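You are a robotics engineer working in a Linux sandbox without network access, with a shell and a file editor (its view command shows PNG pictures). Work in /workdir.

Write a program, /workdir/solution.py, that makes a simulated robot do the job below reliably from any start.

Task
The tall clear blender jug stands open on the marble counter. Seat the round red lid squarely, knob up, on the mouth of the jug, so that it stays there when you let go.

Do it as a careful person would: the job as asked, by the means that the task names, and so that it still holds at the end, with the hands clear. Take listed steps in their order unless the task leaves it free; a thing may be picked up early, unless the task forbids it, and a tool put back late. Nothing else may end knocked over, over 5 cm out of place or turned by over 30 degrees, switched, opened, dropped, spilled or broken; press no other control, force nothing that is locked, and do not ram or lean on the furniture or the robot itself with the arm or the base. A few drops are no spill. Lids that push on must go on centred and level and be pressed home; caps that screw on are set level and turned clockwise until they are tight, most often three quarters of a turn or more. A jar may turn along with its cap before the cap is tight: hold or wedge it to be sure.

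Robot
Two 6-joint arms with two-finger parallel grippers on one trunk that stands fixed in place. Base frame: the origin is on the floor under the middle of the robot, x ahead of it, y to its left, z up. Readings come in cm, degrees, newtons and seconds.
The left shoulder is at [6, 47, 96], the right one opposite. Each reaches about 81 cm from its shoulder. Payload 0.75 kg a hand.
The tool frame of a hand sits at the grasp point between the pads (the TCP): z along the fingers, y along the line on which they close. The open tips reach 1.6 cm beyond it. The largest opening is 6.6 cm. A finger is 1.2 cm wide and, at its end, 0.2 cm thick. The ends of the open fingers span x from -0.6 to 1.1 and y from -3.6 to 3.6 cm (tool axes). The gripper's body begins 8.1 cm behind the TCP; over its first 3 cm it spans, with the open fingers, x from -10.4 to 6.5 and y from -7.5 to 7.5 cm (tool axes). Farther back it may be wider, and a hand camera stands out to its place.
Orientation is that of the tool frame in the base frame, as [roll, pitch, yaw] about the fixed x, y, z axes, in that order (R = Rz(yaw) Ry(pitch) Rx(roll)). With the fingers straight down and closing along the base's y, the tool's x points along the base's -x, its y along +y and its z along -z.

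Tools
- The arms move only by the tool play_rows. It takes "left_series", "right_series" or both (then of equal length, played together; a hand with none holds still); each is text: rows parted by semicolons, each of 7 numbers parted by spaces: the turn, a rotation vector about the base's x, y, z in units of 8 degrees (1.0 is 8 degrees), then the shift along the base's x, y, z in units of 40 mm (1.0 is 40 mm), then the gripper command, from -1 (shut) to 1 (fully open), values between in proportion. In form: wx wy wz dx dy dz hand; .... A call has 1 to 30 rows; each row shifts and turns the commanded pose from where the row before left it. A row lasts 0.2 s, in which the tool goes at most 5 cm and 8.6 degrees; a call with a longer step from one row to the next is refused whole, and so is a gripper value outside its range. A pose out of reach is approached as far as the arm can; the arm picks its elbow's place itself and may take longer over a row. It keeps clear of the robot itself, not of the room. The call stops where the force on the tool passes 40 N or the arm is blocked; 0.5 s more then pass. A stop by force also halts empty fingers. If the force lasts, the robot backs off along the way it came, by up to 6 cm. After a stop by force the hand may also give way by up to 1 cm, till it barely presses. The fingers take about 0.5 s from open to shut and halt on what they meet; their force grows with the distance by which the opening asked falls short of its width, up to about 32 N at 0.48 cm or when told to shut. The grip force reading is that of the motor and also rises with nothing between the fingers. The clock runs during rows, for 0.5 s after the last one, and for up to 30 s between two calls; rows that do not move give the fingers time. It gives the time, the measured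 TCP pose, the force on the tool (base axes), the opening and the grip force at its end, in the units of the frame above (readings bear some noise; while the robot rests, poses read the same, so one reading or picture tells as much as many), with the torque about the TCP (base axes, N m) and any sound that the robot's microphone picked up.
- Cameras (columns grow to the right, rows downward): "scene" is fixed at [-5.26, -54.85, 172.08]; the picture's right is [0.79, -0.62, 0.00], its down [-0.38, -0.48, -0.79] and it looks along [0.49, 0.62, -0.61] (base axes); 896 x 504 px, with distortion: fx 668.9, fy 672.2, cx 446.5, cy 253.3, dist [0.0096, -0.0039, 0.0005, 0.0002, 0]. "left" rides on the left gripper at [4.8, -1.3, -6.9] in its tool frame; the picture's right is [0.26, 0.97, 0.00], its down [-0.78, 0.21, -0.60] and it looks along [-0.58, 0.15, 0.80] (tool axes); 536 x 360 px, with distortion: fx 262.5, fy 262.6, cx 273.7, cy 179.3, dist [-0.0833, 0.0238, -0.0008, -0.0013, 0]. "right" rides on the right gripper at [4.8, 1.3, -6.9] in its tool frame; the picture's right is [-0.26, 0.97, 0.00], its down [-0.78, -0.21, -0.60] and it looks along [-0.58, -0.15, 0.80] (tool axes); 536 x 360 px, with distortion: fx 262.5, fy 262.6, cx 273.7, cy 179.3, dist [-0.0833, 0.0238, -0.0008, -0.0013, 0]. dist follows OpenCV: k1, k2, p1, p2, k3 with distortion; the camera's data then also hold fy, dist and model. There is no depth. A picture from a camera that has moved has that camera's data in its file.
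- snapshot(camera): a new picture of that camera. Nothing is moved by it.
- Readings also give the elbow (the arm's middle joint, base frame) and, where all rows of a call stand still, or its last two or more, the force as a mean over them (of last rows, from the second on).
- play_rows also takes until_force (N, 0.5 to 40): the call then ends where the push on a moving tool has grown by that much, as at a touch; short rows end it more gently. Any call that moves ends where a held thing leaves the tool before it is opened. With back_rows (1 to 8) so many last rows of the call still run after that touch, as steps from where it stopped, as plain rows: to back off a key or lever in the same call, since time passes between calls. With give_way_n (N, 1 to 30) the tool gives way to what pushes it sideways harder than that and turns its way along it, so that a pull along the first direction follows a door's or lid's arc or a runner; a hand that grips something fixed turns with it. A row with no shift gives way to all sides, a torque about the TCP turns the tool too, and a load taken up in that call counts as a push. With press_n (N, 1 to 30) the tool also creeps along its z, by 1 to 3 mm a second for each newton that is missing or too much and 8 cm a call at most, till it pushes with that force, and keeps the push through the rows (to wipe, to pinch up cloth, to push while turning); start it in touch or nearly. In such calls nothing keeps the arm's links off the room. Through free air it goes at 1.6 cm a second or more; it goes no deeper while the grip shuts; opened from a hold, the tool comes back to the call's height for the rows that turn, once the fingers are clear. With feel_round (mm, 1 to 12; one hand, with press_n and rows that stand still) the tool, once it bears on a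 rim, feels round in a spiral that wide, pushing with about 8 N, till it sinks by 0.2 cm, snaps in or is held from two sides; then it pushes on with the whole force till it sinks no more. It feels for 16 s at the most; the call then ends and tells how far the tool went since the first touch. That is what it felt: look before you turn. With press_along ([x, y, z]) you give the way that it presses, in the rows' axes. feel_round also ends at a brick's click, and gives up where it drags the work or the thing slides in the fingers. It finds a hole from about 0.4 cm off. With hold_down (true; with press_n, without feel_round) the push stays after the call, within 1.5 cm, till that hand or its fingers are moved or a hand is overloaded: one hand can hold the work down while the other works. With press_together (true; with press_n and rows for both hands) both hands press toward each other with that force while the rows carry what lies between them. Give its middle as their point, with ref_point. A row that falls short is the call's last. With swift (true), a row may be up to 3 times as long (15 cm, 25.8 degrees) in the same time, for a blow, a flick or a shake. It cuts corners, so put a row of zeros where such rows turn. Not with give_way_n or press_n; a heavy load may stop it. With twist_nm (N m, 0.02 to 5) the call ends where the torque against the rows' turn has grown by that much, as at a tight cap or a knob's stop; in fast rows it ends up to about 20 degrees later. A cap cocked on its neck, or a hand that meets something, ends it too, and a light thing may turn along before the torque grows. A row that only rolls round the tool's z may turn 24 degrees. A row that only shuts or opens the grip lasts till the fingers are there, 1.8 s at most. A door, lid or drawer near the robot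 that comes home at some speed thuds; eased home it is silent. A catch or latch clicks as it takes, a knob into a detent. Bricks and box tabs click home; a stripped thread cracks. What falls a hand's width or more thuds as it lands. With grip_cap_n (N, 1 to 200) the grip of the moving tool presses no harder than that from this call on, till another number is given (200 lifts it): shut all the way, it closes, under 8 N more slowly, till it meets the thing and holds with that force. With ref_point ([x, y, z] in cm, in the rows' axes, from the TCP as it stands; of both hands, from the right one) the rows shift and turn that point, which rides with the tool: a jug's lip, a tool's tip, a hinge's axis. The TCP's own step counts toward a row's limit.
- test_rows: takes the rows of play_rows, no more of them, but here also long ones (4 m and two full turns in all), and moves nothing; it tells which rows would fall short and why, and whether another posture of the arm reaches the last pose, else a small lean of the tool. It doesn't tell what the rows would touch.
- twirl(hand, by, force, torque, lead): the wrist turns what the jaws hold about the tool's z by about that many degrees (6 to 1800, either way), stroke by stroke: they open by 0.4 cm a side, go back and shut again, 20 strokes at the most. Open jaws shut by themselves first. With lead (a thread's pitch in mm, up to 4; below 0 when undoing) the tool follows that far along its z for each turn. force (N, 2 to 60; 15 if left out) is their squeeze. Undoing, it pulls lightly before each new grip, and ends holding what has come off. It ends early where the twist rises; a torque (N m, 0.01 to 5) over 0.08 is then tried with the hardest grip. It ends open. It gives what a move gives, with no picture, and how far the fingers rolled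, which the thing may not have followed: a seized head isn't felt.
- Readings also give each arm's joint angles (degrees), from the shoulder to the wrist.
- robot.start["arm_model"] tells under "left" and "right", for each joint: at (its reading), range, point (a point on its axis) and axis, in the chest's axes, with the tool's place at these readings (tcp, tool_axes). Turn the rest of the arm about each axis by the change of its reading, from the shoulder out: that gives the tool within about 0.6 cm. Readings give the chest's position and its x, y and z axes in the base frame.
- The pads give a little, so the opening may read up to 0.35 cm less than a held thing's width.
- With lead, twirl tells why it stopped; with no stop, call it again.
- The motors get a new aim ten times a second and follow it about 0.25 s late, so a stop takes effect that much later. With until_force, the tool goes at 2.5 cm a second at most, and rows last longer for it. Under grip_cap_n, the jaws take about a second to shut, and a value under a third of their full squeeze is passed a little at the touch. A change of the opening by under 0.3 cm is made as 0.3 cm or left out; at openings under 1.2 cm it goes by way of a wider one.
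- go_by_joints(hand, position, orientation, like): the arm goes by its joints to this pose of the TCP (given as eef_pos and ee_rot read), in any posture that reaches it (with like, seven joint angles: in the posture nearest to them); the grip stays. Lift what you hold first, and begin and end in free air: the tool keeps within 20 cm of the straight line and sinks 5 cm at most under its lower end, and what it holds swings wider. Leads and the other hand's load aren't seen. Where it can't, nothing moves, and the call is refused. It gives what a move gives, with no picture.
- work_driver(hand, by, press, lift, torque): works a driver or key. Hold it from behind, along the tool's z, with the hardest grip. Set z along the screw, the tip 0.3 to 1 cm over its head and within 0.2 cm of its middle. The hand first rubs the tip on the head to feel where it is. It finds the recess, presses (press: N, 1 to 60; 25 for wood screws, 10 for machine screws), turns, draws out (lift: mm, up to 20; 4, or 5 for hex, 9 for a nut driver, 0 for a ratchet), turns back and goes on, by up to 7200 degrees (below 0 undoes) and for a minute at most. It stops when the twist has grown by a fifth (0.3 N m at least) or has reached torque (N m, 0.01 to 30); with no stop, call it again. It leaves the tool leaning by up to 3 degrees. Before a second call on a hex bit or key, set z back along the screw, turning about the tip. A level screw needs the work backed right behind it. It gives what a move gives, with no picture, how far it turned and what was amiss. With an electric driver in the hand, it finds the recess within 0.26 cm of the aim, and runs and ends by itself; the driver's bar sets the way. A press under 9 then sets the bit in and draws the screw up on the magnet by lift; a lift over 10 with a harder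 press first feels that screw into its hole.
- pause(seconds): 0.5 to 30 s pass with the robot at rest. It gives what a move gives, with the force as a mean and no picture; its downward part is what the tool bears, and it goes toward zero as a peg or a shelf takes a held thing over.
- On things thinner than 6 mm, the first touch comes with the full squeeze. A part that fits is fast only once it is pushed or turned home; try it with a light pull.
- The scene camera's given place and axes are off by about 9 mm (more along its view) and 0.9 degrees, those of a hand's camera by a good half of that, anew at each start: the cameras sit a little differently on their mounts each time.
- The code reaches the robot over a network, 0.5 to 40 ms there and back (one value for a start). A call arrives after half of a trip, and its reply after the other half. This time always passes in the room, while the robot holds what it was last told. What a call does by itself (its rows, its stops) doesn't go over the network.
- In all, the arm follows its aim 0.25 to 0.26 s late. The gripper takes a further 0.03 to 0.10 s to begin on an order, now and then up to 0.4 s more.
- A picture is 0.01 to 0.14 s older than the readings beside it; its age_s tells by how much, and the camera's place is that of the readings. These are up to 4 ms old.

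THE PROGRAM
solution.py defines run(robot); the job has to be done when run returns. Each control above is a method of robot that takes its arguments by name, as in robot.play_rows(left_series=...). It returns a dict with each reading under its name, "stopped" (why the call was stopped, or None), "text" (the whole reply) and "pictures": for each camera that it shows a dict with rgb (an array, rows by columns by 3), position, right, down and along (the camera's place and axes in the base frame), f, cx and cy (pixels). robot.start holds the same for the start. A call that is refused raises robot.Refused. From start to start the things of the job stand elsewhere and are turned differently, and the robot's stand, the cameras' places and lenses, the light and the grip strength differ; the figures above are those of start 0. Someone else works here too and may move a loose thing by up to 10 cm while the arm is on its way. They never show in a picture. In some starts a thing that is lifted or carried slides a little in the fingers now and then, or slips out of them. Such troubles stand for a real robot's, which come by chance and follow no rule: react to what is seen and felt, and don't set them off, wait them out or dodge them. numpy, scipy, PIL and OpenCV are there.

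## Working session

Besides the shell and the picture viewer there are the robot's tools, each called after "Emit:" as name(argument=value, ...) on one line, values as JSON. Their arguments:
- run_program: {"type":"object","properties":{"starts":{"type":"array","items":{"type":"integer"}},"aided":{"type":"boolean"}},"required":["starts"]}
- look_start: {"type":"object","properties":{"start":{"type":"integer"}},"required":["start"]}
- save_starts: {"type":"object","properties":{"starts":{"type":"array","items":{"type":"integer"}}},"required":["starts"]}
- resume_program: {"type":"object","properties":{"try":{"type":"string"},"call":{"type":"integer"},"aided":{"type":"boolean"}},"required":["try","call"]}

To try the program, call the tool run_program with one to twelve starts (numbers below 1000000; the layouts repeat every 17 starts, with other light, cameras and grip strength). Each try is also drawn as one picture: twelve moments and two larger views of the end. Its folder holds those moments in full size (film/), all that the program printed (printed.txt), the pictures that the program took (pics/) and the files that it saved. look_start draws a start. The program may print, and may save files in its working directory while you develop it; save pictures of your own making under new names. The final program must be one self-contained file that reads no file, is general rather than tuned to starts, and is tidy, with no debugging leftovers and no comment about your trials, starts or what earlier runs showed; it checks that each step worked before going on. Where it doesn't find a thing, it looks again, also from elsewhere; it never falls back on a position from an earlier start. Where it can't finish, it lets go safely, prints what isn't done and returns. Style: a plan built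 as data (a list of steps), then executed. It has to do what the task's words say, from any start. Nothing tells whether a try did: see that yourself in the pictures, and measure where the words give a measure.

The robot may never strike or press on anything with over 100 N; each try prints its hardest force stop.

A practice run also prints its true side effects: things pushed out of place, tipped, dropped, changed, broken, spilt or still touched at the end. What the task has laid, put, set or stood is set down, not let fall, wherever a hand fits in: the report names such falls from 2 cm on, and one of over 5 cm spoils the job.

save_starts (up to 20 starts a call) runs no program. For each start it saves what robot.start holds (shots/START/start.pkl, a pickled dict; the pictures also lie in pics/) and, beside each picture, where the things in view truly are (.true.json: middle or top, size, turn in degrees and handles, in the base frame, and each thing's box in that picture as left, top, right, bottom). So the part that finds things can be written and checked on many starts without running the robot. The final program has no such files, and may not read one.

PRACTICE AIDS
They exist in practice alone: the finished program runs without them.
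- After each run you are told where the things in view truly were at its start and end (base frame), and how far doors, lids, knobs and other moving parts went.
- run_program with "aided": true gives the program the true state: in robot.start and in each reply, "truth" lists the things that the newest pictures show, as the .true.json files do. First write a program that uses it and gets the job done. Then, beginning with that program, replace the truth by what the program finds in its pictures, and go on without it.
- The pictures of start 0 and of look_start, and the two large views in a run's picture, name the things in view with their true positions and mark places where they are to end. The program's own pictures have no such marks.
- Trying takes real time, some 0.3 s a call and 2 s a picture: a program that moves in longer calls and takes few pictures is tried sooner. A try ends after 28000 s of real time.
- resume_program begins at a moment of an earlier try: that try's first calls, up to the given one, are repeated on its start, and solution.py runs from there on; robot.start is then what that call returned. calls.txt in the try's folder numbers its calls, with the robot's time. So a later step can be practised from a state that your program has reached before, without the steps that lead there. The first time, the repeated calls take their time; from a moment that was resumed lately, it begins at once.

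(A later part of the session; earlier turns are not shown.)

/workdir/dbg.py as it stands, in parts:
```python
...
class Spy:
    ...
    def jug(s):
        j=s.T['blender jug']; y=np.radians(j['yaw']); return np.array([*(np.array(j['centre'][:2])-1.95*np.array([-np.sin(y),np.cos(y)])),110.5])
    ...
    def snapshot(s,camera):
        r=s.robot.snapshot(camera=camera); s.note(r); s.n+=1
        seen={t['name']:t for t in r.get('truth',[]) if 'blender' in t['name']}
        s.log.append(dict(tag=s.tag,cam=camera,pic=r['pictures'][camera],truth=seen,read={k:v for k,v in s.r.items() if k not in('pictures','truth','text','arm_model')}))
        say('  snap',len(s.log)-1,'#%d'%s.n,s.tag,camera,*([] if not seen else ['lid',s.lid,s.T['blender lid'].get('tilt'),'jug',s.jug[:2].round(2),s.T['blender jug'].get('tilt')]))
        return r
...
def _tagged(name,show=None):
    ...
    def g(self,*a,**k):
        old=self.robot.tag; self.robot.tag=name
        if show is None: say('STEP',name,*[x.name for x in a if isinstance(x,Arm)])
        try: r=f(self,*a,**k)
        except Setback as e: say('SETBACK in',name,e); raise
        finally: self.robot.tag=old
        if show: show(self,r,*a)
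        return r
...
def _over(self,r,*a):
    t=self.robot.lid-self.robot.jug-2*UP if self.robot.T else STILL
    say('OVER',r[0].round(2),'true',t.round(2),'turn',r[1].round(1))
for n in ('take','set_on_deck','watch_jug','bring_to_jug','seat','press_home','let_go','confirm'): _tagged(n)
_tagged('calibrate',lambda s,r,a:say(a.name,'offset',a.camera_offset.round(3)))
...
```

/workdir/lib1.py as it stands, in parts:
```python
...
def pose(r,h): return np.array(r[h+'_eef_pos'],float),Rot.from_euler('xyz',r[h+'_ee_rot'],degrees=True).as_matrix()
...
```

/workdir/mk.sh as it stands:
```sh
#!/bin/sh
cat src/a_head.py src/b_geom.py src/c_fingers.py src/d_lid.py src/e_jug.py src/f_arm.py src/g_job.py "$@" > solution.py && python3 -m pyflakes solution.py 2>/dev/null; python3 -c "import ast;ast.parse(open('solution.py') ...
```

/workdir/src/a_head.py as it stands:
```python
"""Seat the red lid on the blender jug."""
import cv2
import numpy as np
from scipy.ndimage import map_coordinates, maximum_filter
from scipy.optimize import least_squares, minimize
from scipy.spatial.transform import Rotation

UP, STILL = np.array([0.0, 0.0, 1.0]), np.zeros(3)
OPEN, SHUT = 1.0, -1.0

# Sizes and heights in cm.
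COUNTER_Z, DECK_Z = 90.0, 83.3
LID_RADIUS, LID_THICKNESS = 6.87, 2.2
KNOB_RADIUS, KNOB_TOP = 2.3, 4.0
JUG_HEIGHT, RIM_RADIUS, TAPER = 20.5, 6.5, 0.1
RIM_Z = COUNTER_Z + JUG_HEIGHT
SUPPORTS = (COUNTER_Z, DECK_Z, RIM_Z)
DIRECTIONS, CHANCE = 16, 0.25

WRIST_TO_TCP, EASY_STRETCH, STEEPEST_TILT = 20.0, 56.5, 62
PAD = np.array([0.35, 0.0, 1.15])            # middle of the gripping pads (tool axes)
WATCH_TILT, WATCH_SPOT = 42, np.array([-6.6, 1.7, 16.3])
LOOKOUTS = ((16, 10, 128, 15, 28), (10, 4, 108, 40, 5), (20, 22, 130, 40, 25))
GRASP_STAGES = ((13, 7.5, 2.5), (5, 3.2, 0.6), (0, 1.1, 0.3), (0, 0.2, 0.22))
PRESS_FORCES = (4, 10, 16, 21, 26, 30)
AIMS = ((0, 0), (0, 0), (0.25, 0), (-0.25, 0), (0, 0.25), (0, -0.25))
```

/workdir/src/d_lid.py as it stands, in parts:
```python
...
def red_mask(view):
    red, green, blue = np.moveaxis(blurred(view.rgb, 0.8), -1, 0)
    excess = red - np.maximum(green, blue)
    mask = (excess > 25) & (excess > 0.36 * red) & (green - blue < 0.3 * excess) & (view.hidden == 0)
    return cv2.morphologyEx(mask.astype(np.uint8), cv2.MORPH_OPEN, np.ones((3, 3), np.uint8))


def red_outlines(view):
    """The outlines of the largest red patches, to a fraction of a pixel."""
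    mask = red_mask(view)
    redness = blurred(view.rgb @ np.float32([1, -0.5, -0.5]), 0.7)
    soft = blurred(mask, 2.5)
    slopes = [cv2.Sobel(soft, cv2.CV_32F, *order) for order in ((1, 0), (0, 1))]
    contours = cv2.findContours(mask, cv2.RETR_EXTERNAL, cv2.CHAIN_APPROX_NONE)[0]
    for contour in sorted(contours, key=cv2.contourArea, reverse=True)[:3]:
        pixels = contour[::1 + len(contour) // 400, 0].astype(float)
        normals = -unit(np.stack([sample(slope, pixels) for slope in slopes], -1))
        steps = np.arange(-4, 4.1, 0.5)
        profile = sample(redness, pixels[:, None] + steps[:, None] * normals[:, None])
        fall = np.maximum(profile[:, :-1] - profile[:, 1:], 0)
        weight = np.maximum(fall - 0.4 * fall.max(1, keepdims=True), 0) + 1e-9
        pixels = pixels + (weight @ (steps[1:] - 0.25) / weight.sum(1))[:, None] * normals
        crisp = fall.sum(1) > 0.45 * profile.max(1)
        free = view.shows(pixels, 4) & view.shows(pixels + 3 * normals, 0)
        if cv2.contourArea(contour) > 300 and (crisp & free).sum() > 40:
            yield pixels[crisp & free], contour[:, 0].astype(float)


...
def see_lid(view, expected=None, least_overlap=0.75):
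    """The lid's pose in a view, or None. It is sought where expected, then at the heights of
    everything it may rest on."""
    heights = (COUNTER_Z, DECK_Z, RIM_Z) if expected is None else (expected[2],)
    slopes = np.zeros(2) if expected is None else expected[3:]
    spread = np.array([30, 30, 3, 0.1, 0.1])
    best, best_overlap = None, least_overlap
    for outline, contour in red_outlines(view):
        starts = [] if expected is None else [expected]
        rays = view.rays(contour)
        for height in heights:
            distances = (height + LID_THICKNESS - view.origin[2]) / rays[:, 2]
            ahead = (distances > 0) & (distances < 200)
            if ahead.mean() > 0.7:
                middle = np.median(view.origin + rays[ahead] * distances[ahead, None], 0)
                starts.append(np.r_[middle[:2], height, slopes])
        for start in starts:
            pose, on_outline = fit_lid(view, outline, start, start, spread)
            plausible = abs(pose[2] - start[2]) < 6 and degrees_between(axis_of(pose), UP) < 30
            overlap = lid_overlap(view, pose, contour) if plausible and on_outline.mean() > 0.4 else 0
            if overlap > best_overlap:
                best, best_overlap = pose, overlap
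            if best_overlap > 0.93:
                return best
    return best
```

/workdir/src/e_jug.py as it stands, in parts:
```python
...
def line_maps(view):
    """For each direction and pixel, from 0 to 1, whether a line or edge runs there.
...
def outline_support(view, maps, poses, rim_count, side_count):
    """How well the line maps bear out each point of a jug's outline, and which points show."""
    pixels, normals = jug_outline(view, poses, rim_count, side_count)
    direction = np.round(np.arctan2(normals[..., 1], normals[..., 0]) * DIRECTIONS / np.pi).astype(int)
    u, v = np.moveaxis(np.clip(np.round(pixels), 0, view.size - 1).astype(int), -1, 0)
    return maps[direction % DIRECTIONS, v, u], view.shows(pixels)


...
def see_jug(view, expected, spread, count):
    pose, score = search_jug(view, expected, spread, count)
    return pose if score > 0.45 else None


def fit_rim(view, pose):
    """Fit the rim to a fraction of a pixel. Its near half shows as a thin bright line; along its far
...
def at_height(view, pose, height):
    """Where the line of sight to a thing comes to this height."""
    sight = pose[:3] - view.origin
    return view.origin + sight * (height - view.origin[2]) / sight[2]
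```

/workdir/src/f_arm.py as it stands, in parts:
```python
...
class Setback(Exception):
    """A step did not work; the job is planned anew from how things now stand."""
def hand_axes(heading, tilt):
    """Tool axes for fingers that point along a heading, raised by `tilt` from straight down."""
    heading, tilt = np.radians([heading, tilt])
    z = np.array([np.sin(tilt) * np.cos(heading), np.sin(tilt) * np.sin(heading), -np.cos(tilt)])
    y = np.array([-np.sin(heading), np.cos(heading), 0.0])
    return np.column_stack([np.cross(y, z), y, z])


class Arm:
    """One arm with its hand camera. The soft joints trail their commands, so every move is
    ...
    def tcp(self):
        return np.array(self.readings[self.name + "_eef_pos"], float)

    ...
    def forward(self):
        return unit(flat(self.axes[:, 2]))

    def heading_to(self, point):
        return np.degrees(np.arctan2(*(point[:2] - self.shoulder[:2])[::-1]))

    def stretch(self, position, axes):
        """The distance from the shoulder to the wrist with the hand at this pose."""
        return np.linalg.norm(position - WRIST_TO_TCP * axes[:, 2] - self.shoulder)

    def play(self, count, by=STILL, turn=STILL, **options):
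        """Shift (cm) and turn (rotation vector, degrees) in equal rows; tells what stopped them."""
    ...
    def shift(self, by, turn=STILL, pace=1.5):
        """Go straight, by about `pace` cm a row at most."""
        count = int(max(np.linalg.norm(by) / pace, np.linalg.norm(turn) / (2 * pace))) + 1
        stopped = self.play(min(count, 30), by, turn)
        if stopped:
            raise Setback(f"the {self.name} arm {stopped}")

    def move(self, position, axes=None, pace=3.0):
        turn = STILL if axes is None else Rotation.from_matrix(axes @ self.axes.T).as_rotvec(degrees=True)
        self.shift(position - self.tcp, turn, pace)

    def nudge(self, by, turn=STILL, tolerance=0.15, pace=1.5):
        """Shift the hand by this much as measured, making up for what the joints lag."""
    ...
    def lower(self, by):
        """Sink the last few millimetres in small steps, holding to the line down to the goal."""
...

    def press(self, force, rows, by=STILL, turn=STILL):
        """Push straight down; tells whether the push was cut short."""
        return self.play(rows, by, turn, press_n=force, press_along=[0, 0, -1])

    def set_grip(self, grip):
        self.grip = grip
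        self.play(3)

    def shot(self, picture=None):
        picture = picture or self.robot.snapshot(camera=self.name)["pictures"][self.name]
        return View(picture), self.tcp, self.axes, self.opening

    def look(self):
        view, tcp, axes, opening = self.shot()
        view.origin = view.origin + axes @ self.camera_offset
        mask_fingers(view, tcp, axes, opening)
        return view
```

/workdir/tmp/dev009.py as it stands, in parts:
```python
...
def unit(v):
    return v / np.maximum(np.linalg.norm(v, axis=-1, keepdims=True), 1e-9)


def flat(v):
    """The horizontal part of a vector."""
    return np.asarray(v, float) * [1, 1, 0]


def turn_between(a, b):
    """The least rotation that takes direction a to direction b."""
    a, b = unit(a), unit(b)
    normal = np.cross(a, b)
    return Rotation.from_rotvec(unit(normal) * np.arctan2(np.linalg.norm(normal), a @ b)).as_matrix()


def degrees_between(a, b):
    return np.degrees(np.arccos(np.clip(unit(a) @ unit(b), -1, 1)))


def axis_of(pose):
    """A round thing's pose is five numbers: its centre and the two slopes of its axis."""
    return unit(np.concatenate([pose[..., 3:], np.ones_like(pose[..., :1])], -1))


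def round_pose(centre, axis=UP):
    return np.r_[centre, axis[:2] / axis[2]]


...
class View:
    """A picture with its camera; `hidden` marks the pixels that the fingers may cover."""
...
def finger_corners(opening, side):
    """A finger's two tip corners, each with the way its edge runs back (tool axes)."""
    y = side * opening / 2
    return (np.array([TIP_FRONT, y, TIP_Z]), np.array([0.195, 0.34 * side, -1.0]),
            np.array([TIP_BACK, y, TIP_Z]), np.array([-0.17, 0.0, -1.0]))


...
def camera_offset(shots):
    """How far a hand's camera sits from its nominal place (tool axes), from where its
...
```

View /workdir/tmp/m.png

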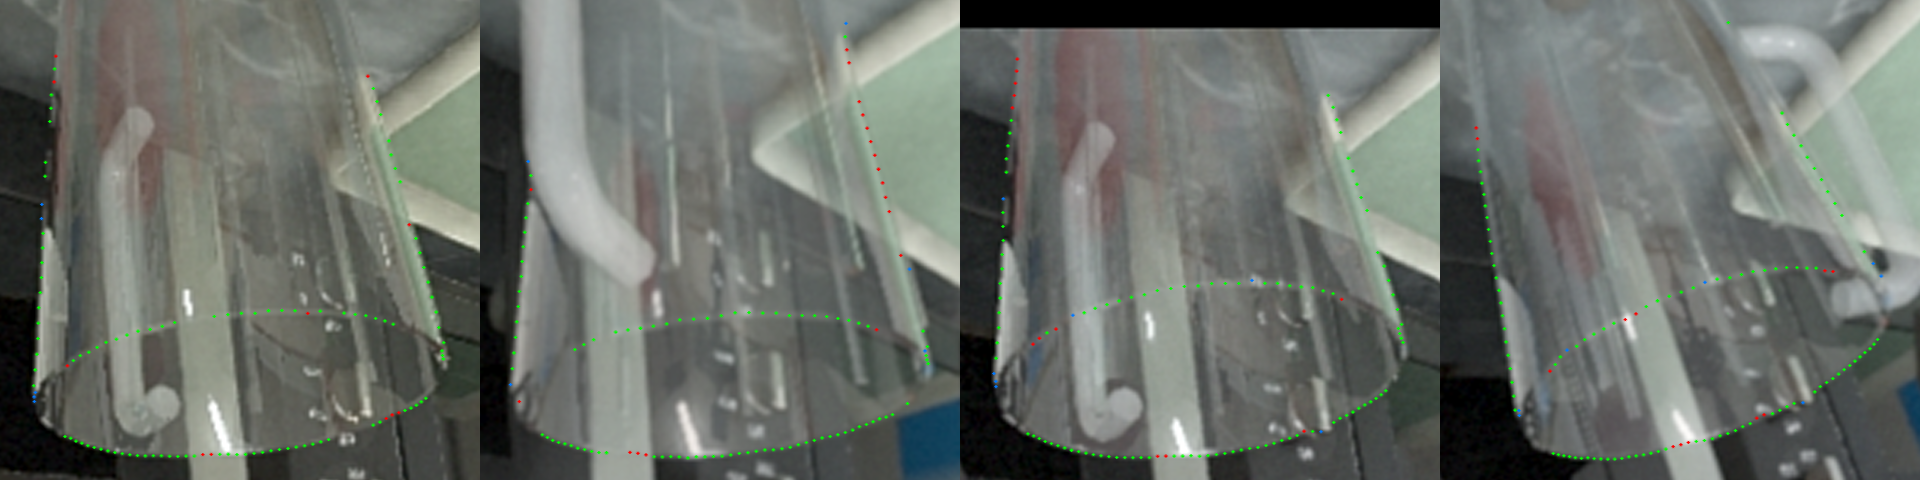

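```bash
cd /workdir && python3 - <<'E'
import re
s=open('src/d_lid.py').read()
s=s.replace('''    """The outlines of the largest red patches, to a fraction of a pixel."""''','''    """The outlines of the largest red patches, to a fraction of a pixel. Dim patches are
    passed over: they are mirror images in the doors of the appliances."""''')
s=s.replace('''        if cv2.contourArea(contour) > 300 and (crisp & free).sum() > 40:''','''        patch = cv2.fillPoly(np.zeros_like(mask), [contour], 1) > 0
        if patch.sum() > 300 and np.percentile(view.rgb[patch, 0], 80) > 105 and (crisp & free).sum() > 40:''')
s=s.replace('''    heights = (COUNTER_Z, DECK_Z, RIM_Z) if expected is None else (expected[2],)''','''    heights = SUPPORTS if expected is None else (expected[2],)''')
s=s.replace('''            plausible = abs(pose[2] - start[2]) < 6 and degrees_between(axis_of(pose), UP) < 30
''','''            plausible = abs(pose[2] - start[2]) < 6 and degrees_between(axis_of(pose), UP) < 30
            plausible &= pose[0] < FARTHEST_X and abs(pose[1]) < WIDEST_Y
''')
open('src/d_lid.py','w').write(s)

s=open('src/f_arm.py').read()
s=s.replace('''    def press(self, force, rows, by=STILL, turn=STILL):
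        """Push straight down; tells whether the push was cut short."""
        return self.play(rows, by, turn, press_n=force, press_along=[0, 0, -1])''','''    def press(self, force, rows):
        """Push straight down; tells what cut the push short, if anything did."""
        return self.play(rows, press_n=force, press_along=[0, 0, -1])''')
open('src/f_arm.py','w').write(s)

s=open('src/a_head.py').read()
s=s.replace("DIRECTIONS, CHANCE","DECK_FRONT_X, FARTHEST_X, WIDEST_Y = 21.0, 62.0, 45.0\nEND,LINE_RADIUS,EDGE_RADIUS,LMAX=.21,6.5,6.6,0\nDIRECTIONS, CHANCE").replace("20.0, 56.5, 62","20.0, 58.0, 62").replace("(4, 10, 16, 21, 26, 30)","(5, 12, 18, 23, 27, 30)").replace("20.5, 6.5, 0.1","20.5, 6.5, 0.09")
open('src/a_head.py','w').write(s)
E
cat > src/g_job.py <<'E'

# -------------------------------------------------------------------- the job

def way_to_knob(arm, lid, back, clearance):
    """The shift that puts the pads `back` short of the knob's axis and the fingertips `clearance`
    over the lid's top. The resting lid tells which way is truly up."""
    level = turn_between(axis_of(lid), UP)
    axes = level @ arm.axes
    lowest = min((axes @ finger_corners(arm.opening, side)[0])[2] for side in (1, -1))
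    top = level @ (lid[:3] + LID_THICKNESS * axis_of(lid) - arm.tcp)
    return top - flat(axes @ PAD) - back * unit(flat(axes[:, 2])) + (clearance - lowest) * UP


class Job:
    """The steps of the job and what is known so far. The arm nearer to the jug places the lid,
    while the other one watches the rim from the side."""

    def __init__(self, robot):
        self.robot = robot
        readings = dict(robot.start)
        self.arms = [Arm(robot, readings, name) for name in ("right", "left")]
        self.lid = self.jug = None      # the lid's pose and the rim's centre, to a few centimetres
        self.rim = None                 # the rim's exact pose, as the watching hand sees it
        self.clear_points = None        # the points of the jug's outline that showed clearly then
        self.in_hand = None             # the held lid's centre and axis in the tool's axes
        self.pressed_home = False

    # ---- finding things

    def calibrate(self, arm):
        """Learn how the hand's camera sits from its view of the fingers, before two backdrops."""
        shots = [arm.shot(self.robot.start["pictures"][arm.name])]
        arm.move(np.array([16, 42 * arm.side, 116]))
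        arm.move(np.array([15, 22 * arm.side, 106]), hand_axes(-10 * arm.side, 5))
        shots.append(arm.shot())
        arm.camera_offset = camera_offset(shots)
        self.rest(arm)

    def rest(self, arm):
        arm.move(np.array([11, 28 * arm.side, 112]), hand_axes(-40 * arm.side, 25))

    def views(self, scene):
        """Views of the counter from one place after another, each with whether a hand took it."""
        yield View(scene or self.robot.snapshot(camera="scene")["pictures"]["scene"]), False
        for x, y, z, heading, tilt in LOOKOUTS:
            for arm in self.arms:
                arm.move(np.array([x, y * arm.side, z]), hand_axes(-heading * arm.side, tilt))
                view = arm.look()
                self.rest(arm)
                yield view, True

    def survey(self, scene=None):
        self.lid = self.jug = None
        for view, by_hand in self.views(scene):
            lid = see_lid(view, least_overlap=0.6) if self.lid is None else None
            if lid is not None:
                support = DECK_Z if lid[0] < DECK_FRONT_X else RIM_Z if lid[2] > COUNTER_Z + 10 else COUNTER_Z
                self.lid = round_pose(np.r_[lid[:2], support] if by_hand else at_height(view, lid, support))
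                if support == RIM_Z:
                    self.jug = self.lid[:3]
            if self.jug is None:
                spread = np.array([20, 28, 3, 0.1, 0.1] if by_hand else [20, 28, 1.5, 0, 0])
                rim = see_jug(view, round_pose([43, 4, RIM_Z]), spread, 400000 if by_hand else 100000)
                if rim is not None:
                    self.jug = np.r_[rim[:2], RIM_Z] if by_hand else at_height(view, rim, RIM_Z)
            if self.lid is not None and self.jug is not None:
                return
        raise Setback(f"the {'lid' if self.lid is None else 'jug'} is nowhere in sight")

    def find_rim(self, watcher):
        """Measure the rim; tells how far it lies from where the jug was thought to be."""
        view, before = watcher.look(), self.jug
        rim = see_jug(view, round_pose(self.jug), np.array([12, 12, 3.5, 0.11, 0.11]), 200000)
        if rim is None:
            raise Setback("the jug is not where it was")
        self.rim = fit_rim(view, rim)
        self.jug = np.r_[self.rim[:2], RIM_Z]
        support, shown = outline_support(view, line_maps(view), self.rim, 64, 24)
        self.clear_points = shown & (support > 0.55)
        return np.linalg.norm(self.jug - before)

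    def watch_jug(self, watcher):
        """Post the watching hand so that the whole rim shows between its fingers."""
        for _ in range(4):
            axes = hand_axes(watcher.heading_to(self.jug), WATCH_TILT)
            post = self.jug - axes @ (WATCH_SPOT * [1, watcher.side, 1])
            while watcher.stretch(post, axes) > EASY_STRETCH:
                post = post - 0.5 * unit(flat(axes[:, 2])) - 0.1 * UP
            watcher.move(post, axes)
            if self.find_rim(watcher) < 2.5:
                return
        raise Setback("the jug does not keep still")

    # ---- taking and carrying the lid

    def grasp_cost(self, grasp):
        """A good way to the lid is within reach, keeps the arm off the jug and runs straight ahead."""
        arm, heading, tilt = grasp
        axes, knob = hand_axes(heading, tilt), self.lid[:3] + KNOB_TOP * UP
        wrist = knob - WRIST_TO_TCP * axes[:, 2]
        hand = np.linspace(knob - 7 * unit(flat(axes[:, 2])), wrist, 5)
        room = np.linalg.norm(flat(np.vstack([hand, np.linspace(wrist, arm.shoulder, 12)]) - self.jug), axis=1).min()
        return (3 * max(arm.stretch(knob, axes) + 2 - EASY_STRETCH, 0) + max(18.5 - room, 0)
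                + 0.2 * max(abs(heading - arm.heading_to(knob)) - 50, 0) + 0.04 * abs(heading) + 0.15 * tilt)

    def placing_tilt(self, placer):
        """The fingers lean forward just as far as the reach to the jug calls for."""
        heading, above = placer.heading_to(self.jug), self.jug + 7.5 * UP
        within_reach = [tilt for tilt in range(44, STEEPEST_TILT, 2)
                        if placer.stretch(above, hand_axes(heading, tilt)) < EASY_STRETCH]
        return min(within_reach, default=STEEPEST_TILT)

    def take_from_deck(self, placer):
        self.take(placer, -62 * placer.side, self.placing_tilt(placer))

    def take(self, arm, heading, tilt):
        """Steer the open fingers round the knob by sight, shut them and lift."""
        lid, axes = self.lid, hand_axes(heading, tilt)
        arm.move(lid[:3] + 12 * UP - 16 * unit(flat(axes[:, 2])), axes)
        stage = 0
        for _ in range(24):
            before, lid = lid, see_lid(arm.look(), lid)
            if lid is None:
                raise Setback("the lid is not where it was")
            if np.linalg.norm(lid[:2] - before[:2]) > (2.5 if stage else 6):
                raise Setback("the lid has moved")
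            back, clearance, tolerance = GRASP_STAGES[stage]
            if np.linalg.norm(way_to_knob(arm, lid, back, clearance) * [1, 1, 0.6]) < tolerance:
                stage += 1
                if stage == len(GRASP_STAGES):
                    break
                back, clearance, tolerance = GRASP_STAGES[stage]
            roll = np.degrees(axis_of(lid) @ arm.axes[:, 1]) if clearance > 1 else 0
            arm.nudge(way_to_knob(arm, lid, back, clearance), -roll * arm.forward, 0.6 * tolerance)
        else:
            raise Setback("the fingers do not get to the knob")
        arm.set_grip(SHUT)
        self.check_hold(arm, lid)
        if arm.opening < 2 * KNOB_RADIUS - 0.2:
            arm.set_grip(OPEN)
            raise Setback("the knob is not squarely between the fingers")
        arm.nudge(3.5 * UP, tolerance=1, pace=1)
        self.check_hold(arm)

    def held_lid(self, arm):
        centre, axis = self.in_hand
        return round_pose(arm.tcp + arm.axes @ centre, arm.axes @ axis)

    def check_hold(self, arm, expected=None):
        """See that the lid is still in the fingers, and how it sits there."""
        lid = see_lid(arm.look(), self.held_lid(arm) if expected is None else expected) if arm.holding else None
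        if lid is None:
            raise Setback("the lid is not in the fingers")
        self.in_hand = (lid[:3] - arm.tcp) @ arm.axes, axis_of(lid) @ arm.axes

    def carry(self, arm, centre, heading=None):
        """Bring the held lid's centre to a place, keeping it level."""
        now = np.degrees(np.arctan2(arm.forward[1], arm.forward[0]))
        turn = STILL if heading is None else (heading - now) * UP
        offset = Rotation.from_rotvec(turn, degrees=True).apply(self.held_lid(arm)[:3] - arm.tcp)
        arm.shift(centre - offset - arm.tcp, turn, pace=2)
        self.check_hold(arm)

    def set_on_deck(self, arm):
        lid = self.held_lid(arm)[:3]
        spot = DECK_SPOT * [1, arm.side, 1]
        if lid[0] > DECK_FRONT_X:
            self.carry(arm, lid - 13 * arm.forward)
        self.carry(arm, np.r_[spot[:2], max(lid[2], DECK_Z + 5)], -60 * arm.side)
        self.carry(arm, spot + 4 * UP)
        for _ in range(10):
            height = arm.tcp[2]
            arm.press(6, 8)
            if height - arm.tcp[2] < 0.15:
                break
        else:
            raise Setback("the lid does not come down on the deck")
        self.lid = round_pose([*self.held_lid(arm)[:2], DECK_Z])
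        self.let_go(arm)
        if see_lid(arm.look(), self.lid) is None:
            raise Setback("the lid is not on the deck")
        arm.move(np.array([10, 14 * arm.side, 112]))

    def let_go(self, arm):
        arm.set_grip(OPEN)
        arm.nudge(4 * UP, tolerance=1)
        arm.shift(-9 * arm.forward)

    def bring_to_jug(self, placer):
        """Hold the lid high and short of the jug, where it hides nothing of the rim."""
        self.carry(placer, np.array([11, 9 * placer.side, RIM_Z + 5]))
        short = 15 * unit(flat(self.jug - placer.shoulder))
        self.carry(placer, self.jug + 7 * UP - short, placer.heading_to(self.jug))

    # ---- seating the lid

    def lid_over_rim(self, placer, watcher):
        """The lid's offset from the rim's centre and the turn that levels it, from one picture."""
        view = watcher.look()
        lid = see_lid(view, self.held_lid(placer), least_overlap=0.7) if placer.holding else None
        if lid is None:
            raise Setback("the lid does not show over the jug")
        view.hidden |= cv2.dilate(red_mask(view), np.ones((11, 11), np.uint8))
        support, shown = outline_support(view, line_maps(view), self.rim, 64, 24)
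        marks = support[shown & self.clear_points]
        self.kept = len(marks), marks.mean()
        if len(marks) > 8 and marks.mean() < 0.4:
            raise Setback("the jug has moved")
        up = axis_of(self.rim)
        turn = Rotation.from_matrix(turn_between(axis_of(lid), up)).as_rotvec(degrees=True)
        return turn_between(up, UP) @ (lid[:3] - self.rim[:3]), turn

    def centre_over_rim(self, placer, watcher, aim, gap, tolerance):
        """Hold the lid level, `gap` over the point aimed at; gives the way down to that point."""
        for _ in range(6):
            offset, turn = self.lid_over_rim(placer, watcher)
            miss = aim + gap * UP - offset
            if np.linalg.norm(miss * [1, 1, 0.3]) < tolerance and np.linalg.norm(turn) < 1 + tolerance:
                return aim - offset
            swing = np.cross(np.radians(turn), self.held_lid(placer)[:3] - placer.tcp)
            placer.nudge(miss - swing, turn, tolerance=0.6 * tolerance)
        return aim - self.lid_over_rim(placer, watcher)[0]

    def come_over_jug(self, placer, watcher):
        if self.find_rim(watcher) > 3:
            raise Setback("the jug has moved")
        self.carry(placer, self.jug + 6.5 * UP - 4 * placer.forward)
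        self.centre_over_rim(placer, watcher, STILL, 3.0, 0.6)

    def press_home(self, placer):
        """Press ever harder until the lid snaps home, then take the load off."""
        for force in PRESS_FORCES:
            if placer.heard_snap or placer.press(force, 7):
                break
        self.peak(placer)
        placer.press(1, 12)
        self.pressed_home = placer.heard_snap

    def peak(self, placer):
        pass

    def seat(self, placer, watcher):
        placer.heard_snap = False
        sight = unit(flat(self.rim[:3] - watcher.tcp))
        for along, across in AIMS:
            aim = along * sight + across * np.cross(UP, sight)
            placer.lower(self.centre_over_rim(placer, watcher, aim, 1.2, 0.25) + 0.1 * UP)
            self.lid_over_rim(placer, watcher)
            self.press_home(placer)
            if self.pressed_home:
                return
            self.lid_over_rim(placer, watcher)
            placer.nudge(1.5 * UP, tolerance=0.4)
        raise Setback("the lid does not snap home")

    def confirm(self, watcher):
        lid = see_lid(watcher.look(), self.rim)
        if lid is None or np.linalg.norm(lid[:3] - self.rim[:3]) > 1 or degrees_between(axis_of(lid), axis_of(self.rim)) > 4:
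            raise Setback("the lid does not sit squarely on the jug")

    def clear_hands(self):
        """Set down whatever is held and draw both hands back."""
        for arm in sorted(self.arms, key=lambda arm: arm.holding):
            if arm.holding and not self.pressed_home:
                arm.nudge(2.5 * UP, tolerance=1)
                self.set_on_deck(arm)
            elif arm.tcp[0] > DECK_FRONT_X - 5 or arm.tcp[2] < 100 or arm.grip == SHUT:
                self.let_go(arm)
                arm.move(np.r_[arm.tcp[:2], max(arm.tcp[2], 104)])
            self.rest(arm)

    # ---- the plan

    def plan(self):
        """The steps that are left, each as (what it is for, the step, its arguments)."""
        if self.pressed_home and self.lid[2] == RIM_Z:
            return []
        self.pressed_home = False
        placer, watcher = sorted(self.arms, key=lambda arm: np.linalg.norm(flat(self.jug - arm.shoulder)))
        steps = []
        if np.linalg.norm(self.lid[:3] - DECK_SPOT * [1, 0, 1]) > 8:
            grasps = product(self.arms, range(-88, 89, 4), range(40, STEEPEST_TILT, 4))
            fetcher, heading, tilt = min(grasps, key=self.grasp_cost)
            steps += [("pick up the lid", self.take, fetcher, heading, tilt),
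                      ("set the lid where both arms reach it", self.set_on_deck, fetcher)]
            if fetcher is placer:
                steps += [("make room", self.rest, placer)]
        return steps + [("watch the jug's mouth", self.watch_jug, watcher),
                        ("take the lid", self.take_from_deck, placer),
                        ("bring the lid to the jug", self.bring_to_jug, placer),
                        ("centre the lid over the jug", self.come_over_jug, placer, watcher),
                        ("seat the lid and press it home", self.seat, placer, watcher),
                        ("let go of the lid", self.let_go, placer),
                        ("check the lid", self.confirm, watcher),
                        ("clear the hands", self.rest, placer),
                        ("clear the hands", self.rest, watcher)]

    def execute(self, steps):
        """Do the steps in their order; tells whether they all worked."""
        for purpose, step, *arguments in steps:
            try:
                step(*arguments)
            except (Setback, self.robot.Refused) as trouble:
                print(f"Could not {purpose}: {trouble}.")
                return False
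        return True


def run(robot):
    job = Job(robot)
    opening = [("calibrate a hand camera", job.calibrate, arm) for arm in job.arms]
    opening.append(("find the lid and the jug", job.survey, robot.start["pictures"]["scene"]))
    fresh_start = [("clear the hands", job.clear_hands), ("find the lid and the jug", job.survey)]
    for round_number in range(ROUNDS):
        if job.execute(fresh_start if round_number else opening) and job.execute(job.plan()):
            print("The lid is pressed home on the jug.")
            return
    job.execute(fresh_start[:1])
    print("Not done: the lid is not seated on the jug.")
E
sed -i 's/^import cv2/from itertools import product\n\nimport cv2/' src/a_head.py; cat >> src/a_head.py <<'E'
DECK_SPOT = np.array([9.0, 2.0, DECK_Z])
ROUNDS = 4
E
sed -i "s/for n in ('take','set_on_deck','watch_jug','bring_to_jug','seat','press_home','let_go','confirm'): _tagged(n)/for n in ('take','set_on_deck','watch_jug','bring_to_jug','come_over_jug','seat','press_home','let_go','confirm','clear_hands'): _tagged(n)/; s/'turn',r\[1\].round(1))/'turn',r[1].round(1),'kept',np.round(self.kept,2))/; s/\*\[x.name for x in a if isinstance(x,Arm)\]/*[x.name if isinstance(x,Arm) else x for x in a]/" dbg.py
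cat > x2.py <<'E'

# ---- data collection: centring by truth, first touch off centre
AIMS=((0.55,0),(0,0),(0,0),(0,0),(0,0))
_lor=Job.lid_over_rim
def lid_over_rim(self,p,w):
    o,t=_lor(self,p,w); true=self.robot.lid-self.robot.jug-2*UP
    return true,t
Job.lid_over_rim=lid_over_rim
def peak(self,placer):
    self.robot.snapshot(camera='right' if placer.name=='left' else 'left')
Job.peak=peak
E
./mk.sh dbg.py x2.py
```

```text
(no output)
```

Emit:
run_program(starts=[10,8,2,6,0], aided=true)

```text
start 10: the program crashed; ended at 12 s after 8 calls; force stops 0; side effects: none; picture: runs/014_start10/film.png
truly, at the start (base frame, cm): blender lid middle [36.3, -9.2, 92.0], turned -163.0 degrees; blender jug middle [34.7, 12.0, 100.3], turned -65.0 degrees; wine bottle cap middle [35.5, -44.5, 121.1], turned -90.0 degrees; wine bottle middle [35.5, -44.5, 106.3], turned -90.0 degrees; wine cooler middle [35.5, -44.5, 99.5], turned -90.0 degrees; air fryer timer middle [49.7, -44.5, 114.0], turned to 0.0 degrees (shut 0.0, open 240.0); kitchen roll middle [35.0, -32.0, 102.7], turned -90.0 degrees; mini oven door middle [48.3, 46.2, 106.1], turned to 0.0 degrees (shut 0.0, open 80.0); air fryer heat dial middle [49.7, -34.5, 114.0], turned to 0.0 degrees (shut 0.0, open 270.0); kitchen roll stand middle [35.0, -32.0, 106.7], turned -90.0 degrees; pale green towel middle [35.3, 46.5, 90.7], its own corners [[26.8, 68.2, 90.7], [26.8, 24.8, 90.7], [43.8, 24.9, 90.7], [43.7, 68.1, 90.7]], 100% lying open; white tray middle [35.3, 47.5, 91.3], turned -90.0 degrees; sandwich press lid middle [60.0, 42.5, 124.1], turned to -0.0 degrees (shut 0.0, open 48.0); wooden board middle [61.5, 42.5, 116.6], turned -90.0 degrees; sandwich press middle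 [60.5, 42.5, 119.7], turned -90.0 degrees; air fryer basket middle [56.4, -39.5, 97.8], slid to 0.0 (shut 0.0, open 19.0)
truly, at the end (base frame, cm): blender lid middle [36.3, -9.2, 92.0], turned -163.0 degrees; blender jug middle [34.7, 12.0, 100.3], turned -65.0 degrees; kitchen roll middle [35.0, -32.0, 102.7], turned -90.0 degrees; kitchen roll stand middle [35.0, -32.0, 106.7], turned -90.0 degrees; wine bottle middle [35.5, -44.5, 106.3], turned -90.0 degrees; wine bottle cap middle [35.5, -44.5, 121.1], turned -90.0 degrees; wine cooler middle [35.5, -44.5, 99.5], turned -90.0 degrees; mini oven heat dial middle [47.2, 25.7, 111.0], turned to 0.0 degrees (shut 0.0, open 250.0); mini oven mode dial middle [47.2, 25.7, 104.0], turned to 0.0 degrees (shut 0.0, open 120.0); pale green towel middle [35.3, 46.5, 90.7], its own corners [[26.8, 68.2, 90.7], [26.8, 24.8, 90.7], [43.8, 24.9, 90.7], [43.7, 68.1, 90.7]], 100% lying open; white tray middle [35.3, 47.5, 91.3], turned -90.0 degrees; microwave start key middle [47.6, -19.8, 106.5], slid to -0.0 (shut 0.0, open 0.3); microwave stop key middle [47.6, -19.8, 102.5], slid to -0.0 (shut 0.0, open 0.3); mini oven timer middle [47.2, 25.7, 97.0], turned to 0.0 degrees (shut 0.0, open 240.0); air fryer heat dial middle [49.7, -34.5, 114.0], turned to 0.0 degrees (shut 0.0, open 270.0); microwave time dial middle [47.2, -19.8, 95.8], turned to 0.0 degrees (shut 0.0, open 300.0)
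truly, parts that move: air fryer timer turns from 0 (shut) to 240 (open) degrees: 0 at the start, 0 to 0 on the way, 0 at the end; mini oven door turns from 0 (shut) to 80 (open) degrees: 0 at the start, 0 to 0 on the way, 0 at the end; air fryer heat dial turns from 0 (shut) to 270 (open) degrees: 0 at the start, 0 to 0 on the way, 0 at the end; sandwich press lid turns from 0 (shut) to 48 (open) degrees: -0 at the start, -0 to -0 on the way, -0 at the end; air fryer basket slides from 0 (shut) to 190 (open) mm: 0 at the start, 0 to 0 on the way, 0 at the end; mini oven timer turns from 0 (shut) to 240 (open) degrees: 0 at the start, 0 to 0 on the way, 0 at the end; microwave start key slides from 0 (shut) to 3 (open) mm: -0 at the start, -0 to -0 on the way, -0 at the end; microwave stop key slides from 0 (shut) to 3 (open) mm: -0 at the start, -0 to -0 on the way, -0 at the end
Traceback (most recent call last):
  File "solution.py", line 899, in run
    try: _run(spy)
         ~~~~^^^^^
  File "solution.py", line 838, in run
    if job.execute(fresh_start if round_number else opening) and job.execute(job.plan()):
       ~~~~~~~~~~~^^^^^^^^^^^^^^^^^^^^^^^^^^^^^^^^^^^^^^^^^^
  File "solution.py", line 825, in execute
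    step(*arguments)
    ~~~~^^^^^^^^^^^^
  File "solution.py", line 879, in g
    if show: show(self,r,*a)
             ~~~~^^^^^^^^^^^
TypeError: <lambda>() takes 2 positional arguments but 3 were given

start 8: the program crashed; ended at 12 s after 8 calls; force stops 0; side effects: none; picture: runs/014_start8/film.png
truly, at the start (base frame, cm): blender lid middle [50.8, -8.8, 92.0], turned -173.0 degrees; blender jug middle [50.2, 12.7, 100.3], turned 17.0 degrees; wine bottle cap middle [50.5, -39.5, 121.1], turned -90.0 degrees; wine bottle middle [50.5, -39.5, 106.3], turned -90.0 degrees; wine cooler middle [50.5, -39.5, 99.5], turned -90.0 degrees; kitchen roll middle [50.0, -27.0, 102.7], turned -90.0 degrees; pale green towel middle [50.3, 51.5, 90.7], its own corners [[41.8, 73.2, 90.7], [41.8, 29.8, 90.7], [58.8, 29.9, 90.7], [58.7, 73.1, 90.7]], 100% lying open; white tray middle [50.3, 52.5, 91.3], turned -90.0 degrees; kitchen roll stand middle [50.0, -27.0, 106.7], turned -90.0 degrees; mini oven door middle [63.3, 51.2, 106.1], turned to 0.0 degrees (shut 0.0, open 80.0); air fryer timer middle [64.7, -39.5, 114.0], turned to 0.0 degrees (shut 0.0, open 240.0); mini oven heat dial middle [62.2, 30.7, 111.0], turned to 0.0 degrees (shut 0.0, open 250.0); sandwich press switch middle [66.0, 40.0, 119.1], turned to -0.0 degrees (shut 0.0, open 20.0); mini oven mode dial middle [62.2, 30.7, 104.0], turned to 0.0 degrees (shut 0.0, open 120.0); air fryer heat dial middle [64.7, -29.5, 114.0], turned to 0.0 degrees (shut 0.0, open 270.0); mini oven timer middle [62.2, 30.7, 97.0], turned to 0.0 degrees (shut 0.0, open 240.0)
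truly, at the end (base frame, cm): blender lid middle [50.8, -8.8, 92.0], turned -173.0 degrees; blender jug middle [50.2, 12.7, 100.3], turned 17.0 degrees; kitchen roll middle [50.0, -27.0, 102.7], turned -90.0 degrees; kitchen roll stand middle [50.0, -27.0, 106.7], turned -90.0 degrees; wine bottle middle [50.5, -39.5, 106.3], turned -90.0 degrees; wine bottle cap middle [50.5, -39.5, 121.1], turned -90.0 degrees; wine cooler middle [50.5, -39.5, 99.5], turned -90.0 degrees
truly, parts that move: mini oven door turns from 0 (shut) to 80 (open) degrees: 0 at the start, 0 to 0 on the way, 0 at the end; air fryer timer turns from 0 (shut) to 240 (open) degrees: 0 at the start, 0 to 0 on the way, 0 at the end; mini oven heat dial turns from 0 (shut) to 250 (open) degrees: 0 at the start, 0 to 0 on the way, 0 at the end; sandwich press switch turns from 0 (shut) to 20 (open) degrees: -0 at the start, -0 to -0 on the way, -0 at the end; mini oven mode dial turns from 0 (shut) to 120 (open) degrees: 0 at the start, 0 to 0 on the way, 0 at the end; air fryer heat dial turns from 0 (shut) to 270 (open) degrees: 0 at the start, 0 to 0 on the way, 0 at the end; mini oven timer turns from 0 (shut) to 240 (open) degrees: 0 at the start, 0 to 0 on the way, 0 at the end
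Traceback (most recent call last):
  File "solution.py", line 899, in run
    try: _run(spy)
         ~~~~^^^^^
  File "solution.py", line 838, in run
    if job.execute(fresh_start if round_number else opening) and job.execute(job.plan()):
       ~~~~~~~~~~~^^^^^^^^^^^^^^^^^^^^^^^^^^^^^^^^^^^^^^^^^^
  File "solution.py", line 825, in execute
    step(*arguments)
    ~~~~^^^^^^^^^^^^
  File "solution.py", line 879, in g
    if show: show(self,r,*a)
             ~~~~^^^^^^^^^^^
TypeError: <lambda>() takes 2 positional arguments but 3 were given

start 2: the program crashed; ended at 12 s after 8 calls; force stops 0; side effects: none; picture: runs/014_start2/film.png
truly, at the start (base frame, cm): blender lid middle [47.0, -8.0, 92.0], turned -102.0 degrees; blender jug middle [47.4, 11.6, 100.3], turned -180.0 degrees; wine bottle middle [45.5, -44.5, 106.3], turned -90.0 degrees; wine cooler middle [45.5, -44.5, 99.5], turned -90.0 degrees; kitchen roll middle [45.0, -32.0, 102.7], turned -90.0 degrees; kitchen roll stand middle [45.0, -32.0, 106.7], turned -90.0 degrees; pale green towel middle [45.3, 46.5, 90.7], its own corners [[36.8, 68.2, 90.7], [36.8, 24.8, 90.7], [53.8, 24.9, 90.7], [53.7, 68.1, 90.7]], 100% lying open; white tray middle [45.3, 47.5, 91.3], turned -90.0 degrees; mini oven door middle [58.3, 46.2, 106.1], turned to 0.0 degrees (shut 0.0, open 80.0); air fryer heat dial middle [59.7, -34.5, 114.0], turned to 0.0 degrees (shut 0.0, open 270.0); sandwich press switch middle [61.0, 35.0, 119.1], turned to -0.0 degrees (shut 0.0, open 20.0); mini oven heat dial middle [57.2, 25.7, 111.0], turned to 0.0 degrees (shut 0.0, open 250.0); mini oven mode dial middle [57.2, 25.7, 104.0], turned to 0.0 degrees (shut 0.0, open 120.0); mini oven timer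 middle [57.2, 25.7, 97.0], turned to 0.0 degrees (shut 0.0, open 240.0); microwave start key middle [57.6, -19.8, 106.5], slid to -0.0 (shut 0.0, open 0.3); microwave stop key middle [57.6, -19.8, 102.5], slid to -0.0 (shut 0.0, open 0.3)
truly, at the end (base frame, cm): blender lid middle [47.0, -8.0, 92.0], turned -102.0 degrees; blender jug middle [47.4, 11.6, 100.3], turned -180.0 degrees; kitchen roll middle [45.0, -32.0, 102.7], turned -90.0 degrees; kitchen roll stand middle [45.0, -32.0, 106.7], turned -90.0 degrees; wine cooler middle [45.5, -44.5, 99.5], turned -90.0 degrees
truly, parts that move: mini oven door turns from 0 (shut) to 80 (open) degrees: 0 at the start, 0 to 0 on the way, 0 at the end; air fryer heat dial turns from 0 (shut) to 270 (open) degrees: 0 at the start, 0 to 0 on the way, 0 at the end; sandwich press switch turns from 0 (shut) to 20 (open) degrees: -0 at the start, -0 to -0 on the way, -0 at the end; mini oven heat dial turns from 0 (shut) to 250 (open) degrees: 0 at the start, 0 to 0 on the way, 0 at the end; mini oven mode dial turns from 0 (shut) to 120 (open) degrees: 0 at the start, 0 to 0 on the way, 0 at the end; mini oven timer turns from 0 (shut) to 240 (open) degrees: 0 at the start, 0 to 0 on the way, 0 at the end; microwave start key slides from 0 (shut) to 3 (open) mm: -0 at the start, -0 to -0 on the way, -0 at the end; microwave stop key slides from 0 (shut) to 3 (open) mm: -0 at the start, -0 to -0 on the way, -0 at the end
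Traceback (most recent call last):
  File "solution.py", line 899, in run
    try: _run(spy)
         ~~~~^^^^^
  File "solution.py", line 838, in run
    if job.execute(fresh_start if round_number else opening) and job.execute(job.plan()):
       ~~~~~~~~~~~^^^^^^^^^^^^^^^^^^^^^^^^^^^^^^^^^^^^^^^^^^
  File "solution.py", line 825, in execute
    step(*arguments)
    ~~~~^^^^^^^^^^^^
  File "solution.py", line 879, in g
    if show: show(self,r,*a)
             ~~~~^^^^^^^^^^^
TypeError: <lambda>() takes 2 positional arguments but 3 were given

start 6: the program crashed; ended at 12 s after 8 calls; force stops 0; side effects: none; picture: runs/014_start6/film.png
truly, at the start (base frame, cm): blender lid middle [38.8, -19.9, 92.0], turned -101.0 degrees; blender jug middle [42.0, 1.6, 100.3], turned 169.0 degrees; wine bottle cap middle [40.5, -49.5, 121.1], turned -90.0 degrees; wine bottle middle [40.5, -49.5, 106.3], turned -90.0 degrees; kitchen roll middle [40.0, -37.0, 102.7], turned -90.0 degrees; wine cooler middle [40.5, -49.5, 99.5], turned -90.0 degrees; kitchen roll stand middle [40.0, -37.0, 106.7], turned -90.0 degrees; air fryer timer middle [54.7, -49.5, 114.0], turned to 0.0 degrees (shut 0.0, open 240.0); mini oven door middle [53.3, 41.2, 106.1], turned to 0.0 degrees (shut 0.0, open 80.0); air fryer heat dial middle [54.7, -39.5, 114.0], turned to 0.0 degrees (shut 0.0, open 270.0); pale green towel middle [40.3, 41.5, 90.7], its own corners [[31.8, 63.2, 90.7], [31.8, 19.8, 90.7], [48.8, 19.9, 90.7], [48.7, 63.1, 90.7]], 100% lying open; white tray middle [40.3, 42.5, 91.3], turned -90.0 degrees; microwave start key middle [52.6, -24.8, 106.5], slid to -0.0 (shut 0.0, open 0.3); microwave stop key middle [52.6, -24.8, 102.5], slid to -0.0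 (shut 0.0, open 0.3); mini oven heat dial middle [52.2, 20.7, 111.0], turned to 0.0 degrees (shut 0.0, open 250.0); air fryer basket middle [61.4, -44.5, 97.8], slid to 0.0 (shut 0.0, open 19.0)
truly, at the end (base frame, cm): blender lid middle [38.8, -19.9, 92.0], turned -101.0 degrees; blender jug middle [42.0, 1.6, 100.3], turned 169.0 degrees; kitchen roll middle [40.0, -37.0, 102.7], turned -90.0 degrees; kitchen roll stand middle [40.0, -37.0, 106.7], turned -90.0 degrees; wine bottle middle [40.5, -49.5, 106.3], turned -90.0 degrees; wine bottle cap middle [40.5, -49.5, 121.1], turned -90.0 degrees; pale green towel middle [40.3, 41.5, 90.7], its own corners [[31.8, 63.2, 90.7], [31.8, 19.8, 90.7], [48.8, 19.9, 90.7], [48.7, 63.1, 90.7]], 100% lying open; wine cooler middle [40.5, -49.5, 99.5], turned -90.0 degrees; white tray middle [40.3, 42.5, 91.3], turned -90.0 degrees; microwave start key middle [52.6, -24.8, 106.5], slid to -0.0 (shut 0.0, open 0.3); mini oven heat dial middle [52.2, 20.7, 111.0], turned to 0.0 degrees (shut 0.0, open 250.0); microwave stop key middle [52.6, -24.8, 102.5], slid to -0.0 (shut 0.0, open 0.3); mini oven mode dial middle [52.2, 20.7, 104.0], turned to 0.0 degrees (shut 0.0, open 120.0); microwave time dial middle [52.2, -24.8, 95.8], turned to 0.0 degrees (shut 0.0, open 300.0); mini oven timer middle [52.2, 20.7, 97.0], turned to 0.0 degrees (shut 0.0, open 240.0); air fryer heat dial middle [54.7, -39.5, 114.0], turned to 0.0 degrees (shut 0.0, open 270.0)
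truly, parts that move: air fryer timer turns from 0 (shut) to 240 (open) degrees: 0 at the start, 0 to 0 on the way, 0 at the end; mini oven door turns from 0 (shut) to 80 (open) degrees: 0 at the start, 0 to 0 on the way, 0 at the end; air fryer heat dial turns from 0 (shut) to 270 (open) degrees: 0 at the start, 0 to 0 on the way, 0 at the end; microwave start key slides from 0 (shut) to 3 (open) mm: -0 at the start, -0 to -0 on the way, -0 at the end; microwave stop key slides from 0 (shut) to 3 (open) mm: -0 at the start, -0 to -0 on the way, -0 at the end; mini oven heat dial turns from 0 (shut) to 250 (open) degrees: 0 at the start, 0 to 0 on the way, 0 at the end; air fryer basket slides from 0 (shut) to 190 (open) mm: 0 at the start, 0 to 0 on the way, 0 at the end; mini oven mode dial turns from 0 (shut) to 120 (open) degrees: 0 at the start, 0 to 0 on the way, 0 at the end
Traceback (most recent call last):
  File "solution.py", line 899, in run
    try: _run(spy)
         ~~~~^^^^^
  File "solution.py", line 838, in run
    if job.execute(fresh_start if round_number else opening) and job.execute(job.plan()):
       ~~~~~~~~~~~^^^^^^^^^^^^^^^^^^^^^^^^^^^^^^^^^^^^^^^^^^
  File "solution.py", line 825, in execute
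    step(*arguments)
    ~~~~^^^^^^^^^^^^
  File "solution.py", line 879, in g
    if show: show(self,r,*a)
             ~~~~^^^^^^^^^^^
TypeError: <lambda>() takes 2 positional arguments but 3 were given

start 0: the program crashed; ended at 12 s after 8 calls; force stops 0; side effects: none; picture: runs/014_start0/film.png
truly, at the start (base frame, cm): blender lid middle [51.0, -15.4, 92.0], turned 15.0 degrees; blender jug middle [48.8, 10.1, 100.3], turned -175.0 degrees; wine bottle cap middle [50.5, -44.5, 121.1], turned -90.0 degrees; wine bottle middle [50.5, -44.5, 106.3], turned -90.0 degrees; wine cooler middle [50.5, -44.5, 99.5], turned -90.0 degrees; kitchen roll middle [50.0, -32.0, 102.7], turned -90.0 degrees; kitchen roll stand middle [50.0, -32.0, 106.7], turned -90.0 degrees; pale green towel middle [50.3, 46.5, 90.7], its own corners [[41.8, 68.2, 90.7], [41.8, 24.8, 90.7], [58.8, 24.9, 90.7], [58.7, 68.1, 90.7]], 100% lying open; white tray middle [50.3, 47.5, 91.3], turned -90.0 degrees; air fryer timer middle [64.7, -44.5, 114.0], turned to 0.0 degrees (shut 0.0, open 240.0); mini oven door middle [63.3, 46.2, 106.1], turned to 0.0 degrees (shut 0.0, open 80.0); air fryer heat dial middle [64.7, -34.5, 114.0], turned to 0.0 degrees (shut 0.0, open 270.0); sandwich press switch middle [66.0, 35.0, 119.1], turned to -0.0 degrees (shut 0.0, open 20.0); mini oven heat dial middle [62.2, 25.7, 111.0], turned to 0.0 degrees (shut 0.0, open 250.0); mini oven mode dial middle [62.2, 25.7, 104.0], turned to 0.0 degrees (shut 0.0, open 120.0); mini oven timer middle [62.2, 25.7, 97.0], turned to 0.0 degrees (shut 0.0, open 240.0)
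truly, at the end (base frame, cm): blender lid middle [51.0, -15.4, 92.0], turned 15.0 degrees; blender jug middle [48.8, 10.1, 100.3], turned -175.0 degrees; kitchen roll middle [50.0, -32.0, 102.7], turned -90.0 degrees; kitchen roll stand middle [50.0, -32.0, 106.7], turned -90.0 degrees; wine bottle middle [50.5, -44.5, 106.3], turned -90.0 degrees; wine bottle cap middle [50.5, -44.5, 121.1], turned -90.0 degrees
truly, parts that move: air fryer timer turns from 0 (shut) to 240 (open) degrees: 0 at the start, 0 to 0 on the way, 0 at the end; mini oven door turns from 0 (shut) to 80 (open) degrees: 0 at the start, 0 to 0 on the way, 0 at the end; air fryer heat dial turns from 0 (shut) to 270 (open) degrees: 0 at the start, 0 to 0 on the way, 0 at the end; sandwich press switch turns from 0 (shut) to 20 (open) degrees: -0 at the start, -0 to -0 on the way, -0 at the end; mini oven heat dial turns from 0 (shut) to 250 (open) degrees: 0 at the start, 0 to 0 on the way, 0 at the end; mini oven mode dial turns from 0 (shut) to 120 (open) degrees: 0 at the start, 0 to 0 on the way, 0 at the end; mini oven timer turns from 0 (shut) to 240 (open) degrees: 0 at the start, 0 to 0 on the way, 0 at the end; water box tap button slides from 0 (shut) to 4 (open) mm: -0 at the start, -0 to -0 on the way, -0 at the end
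Traceback (most recent call last):
  File "solution.py", line 899, in run
    try: _run(spy)
         ~~~~^^^^^
  File "solution.py", line 838, in run
    if job.execute(fresh_start if round_number else opening) and job.execute(job.plan()):
       ~~~~~~~~~~~^^^^^^^^^^^^^^^^^^^^^^^^^^^^^^^^^^^^^^^^^^
  File "solution.py", line 825, in execute
    step(*arguments)
    ~~~~^^^^^^^^^^^^
  File "solution.py", line 879, in g
    if show: show(self,r,*a)
             ~~~~^^^^^^^^^^^
TypeError: <lambda>() takes 2 positional arguments but 3 were given
```

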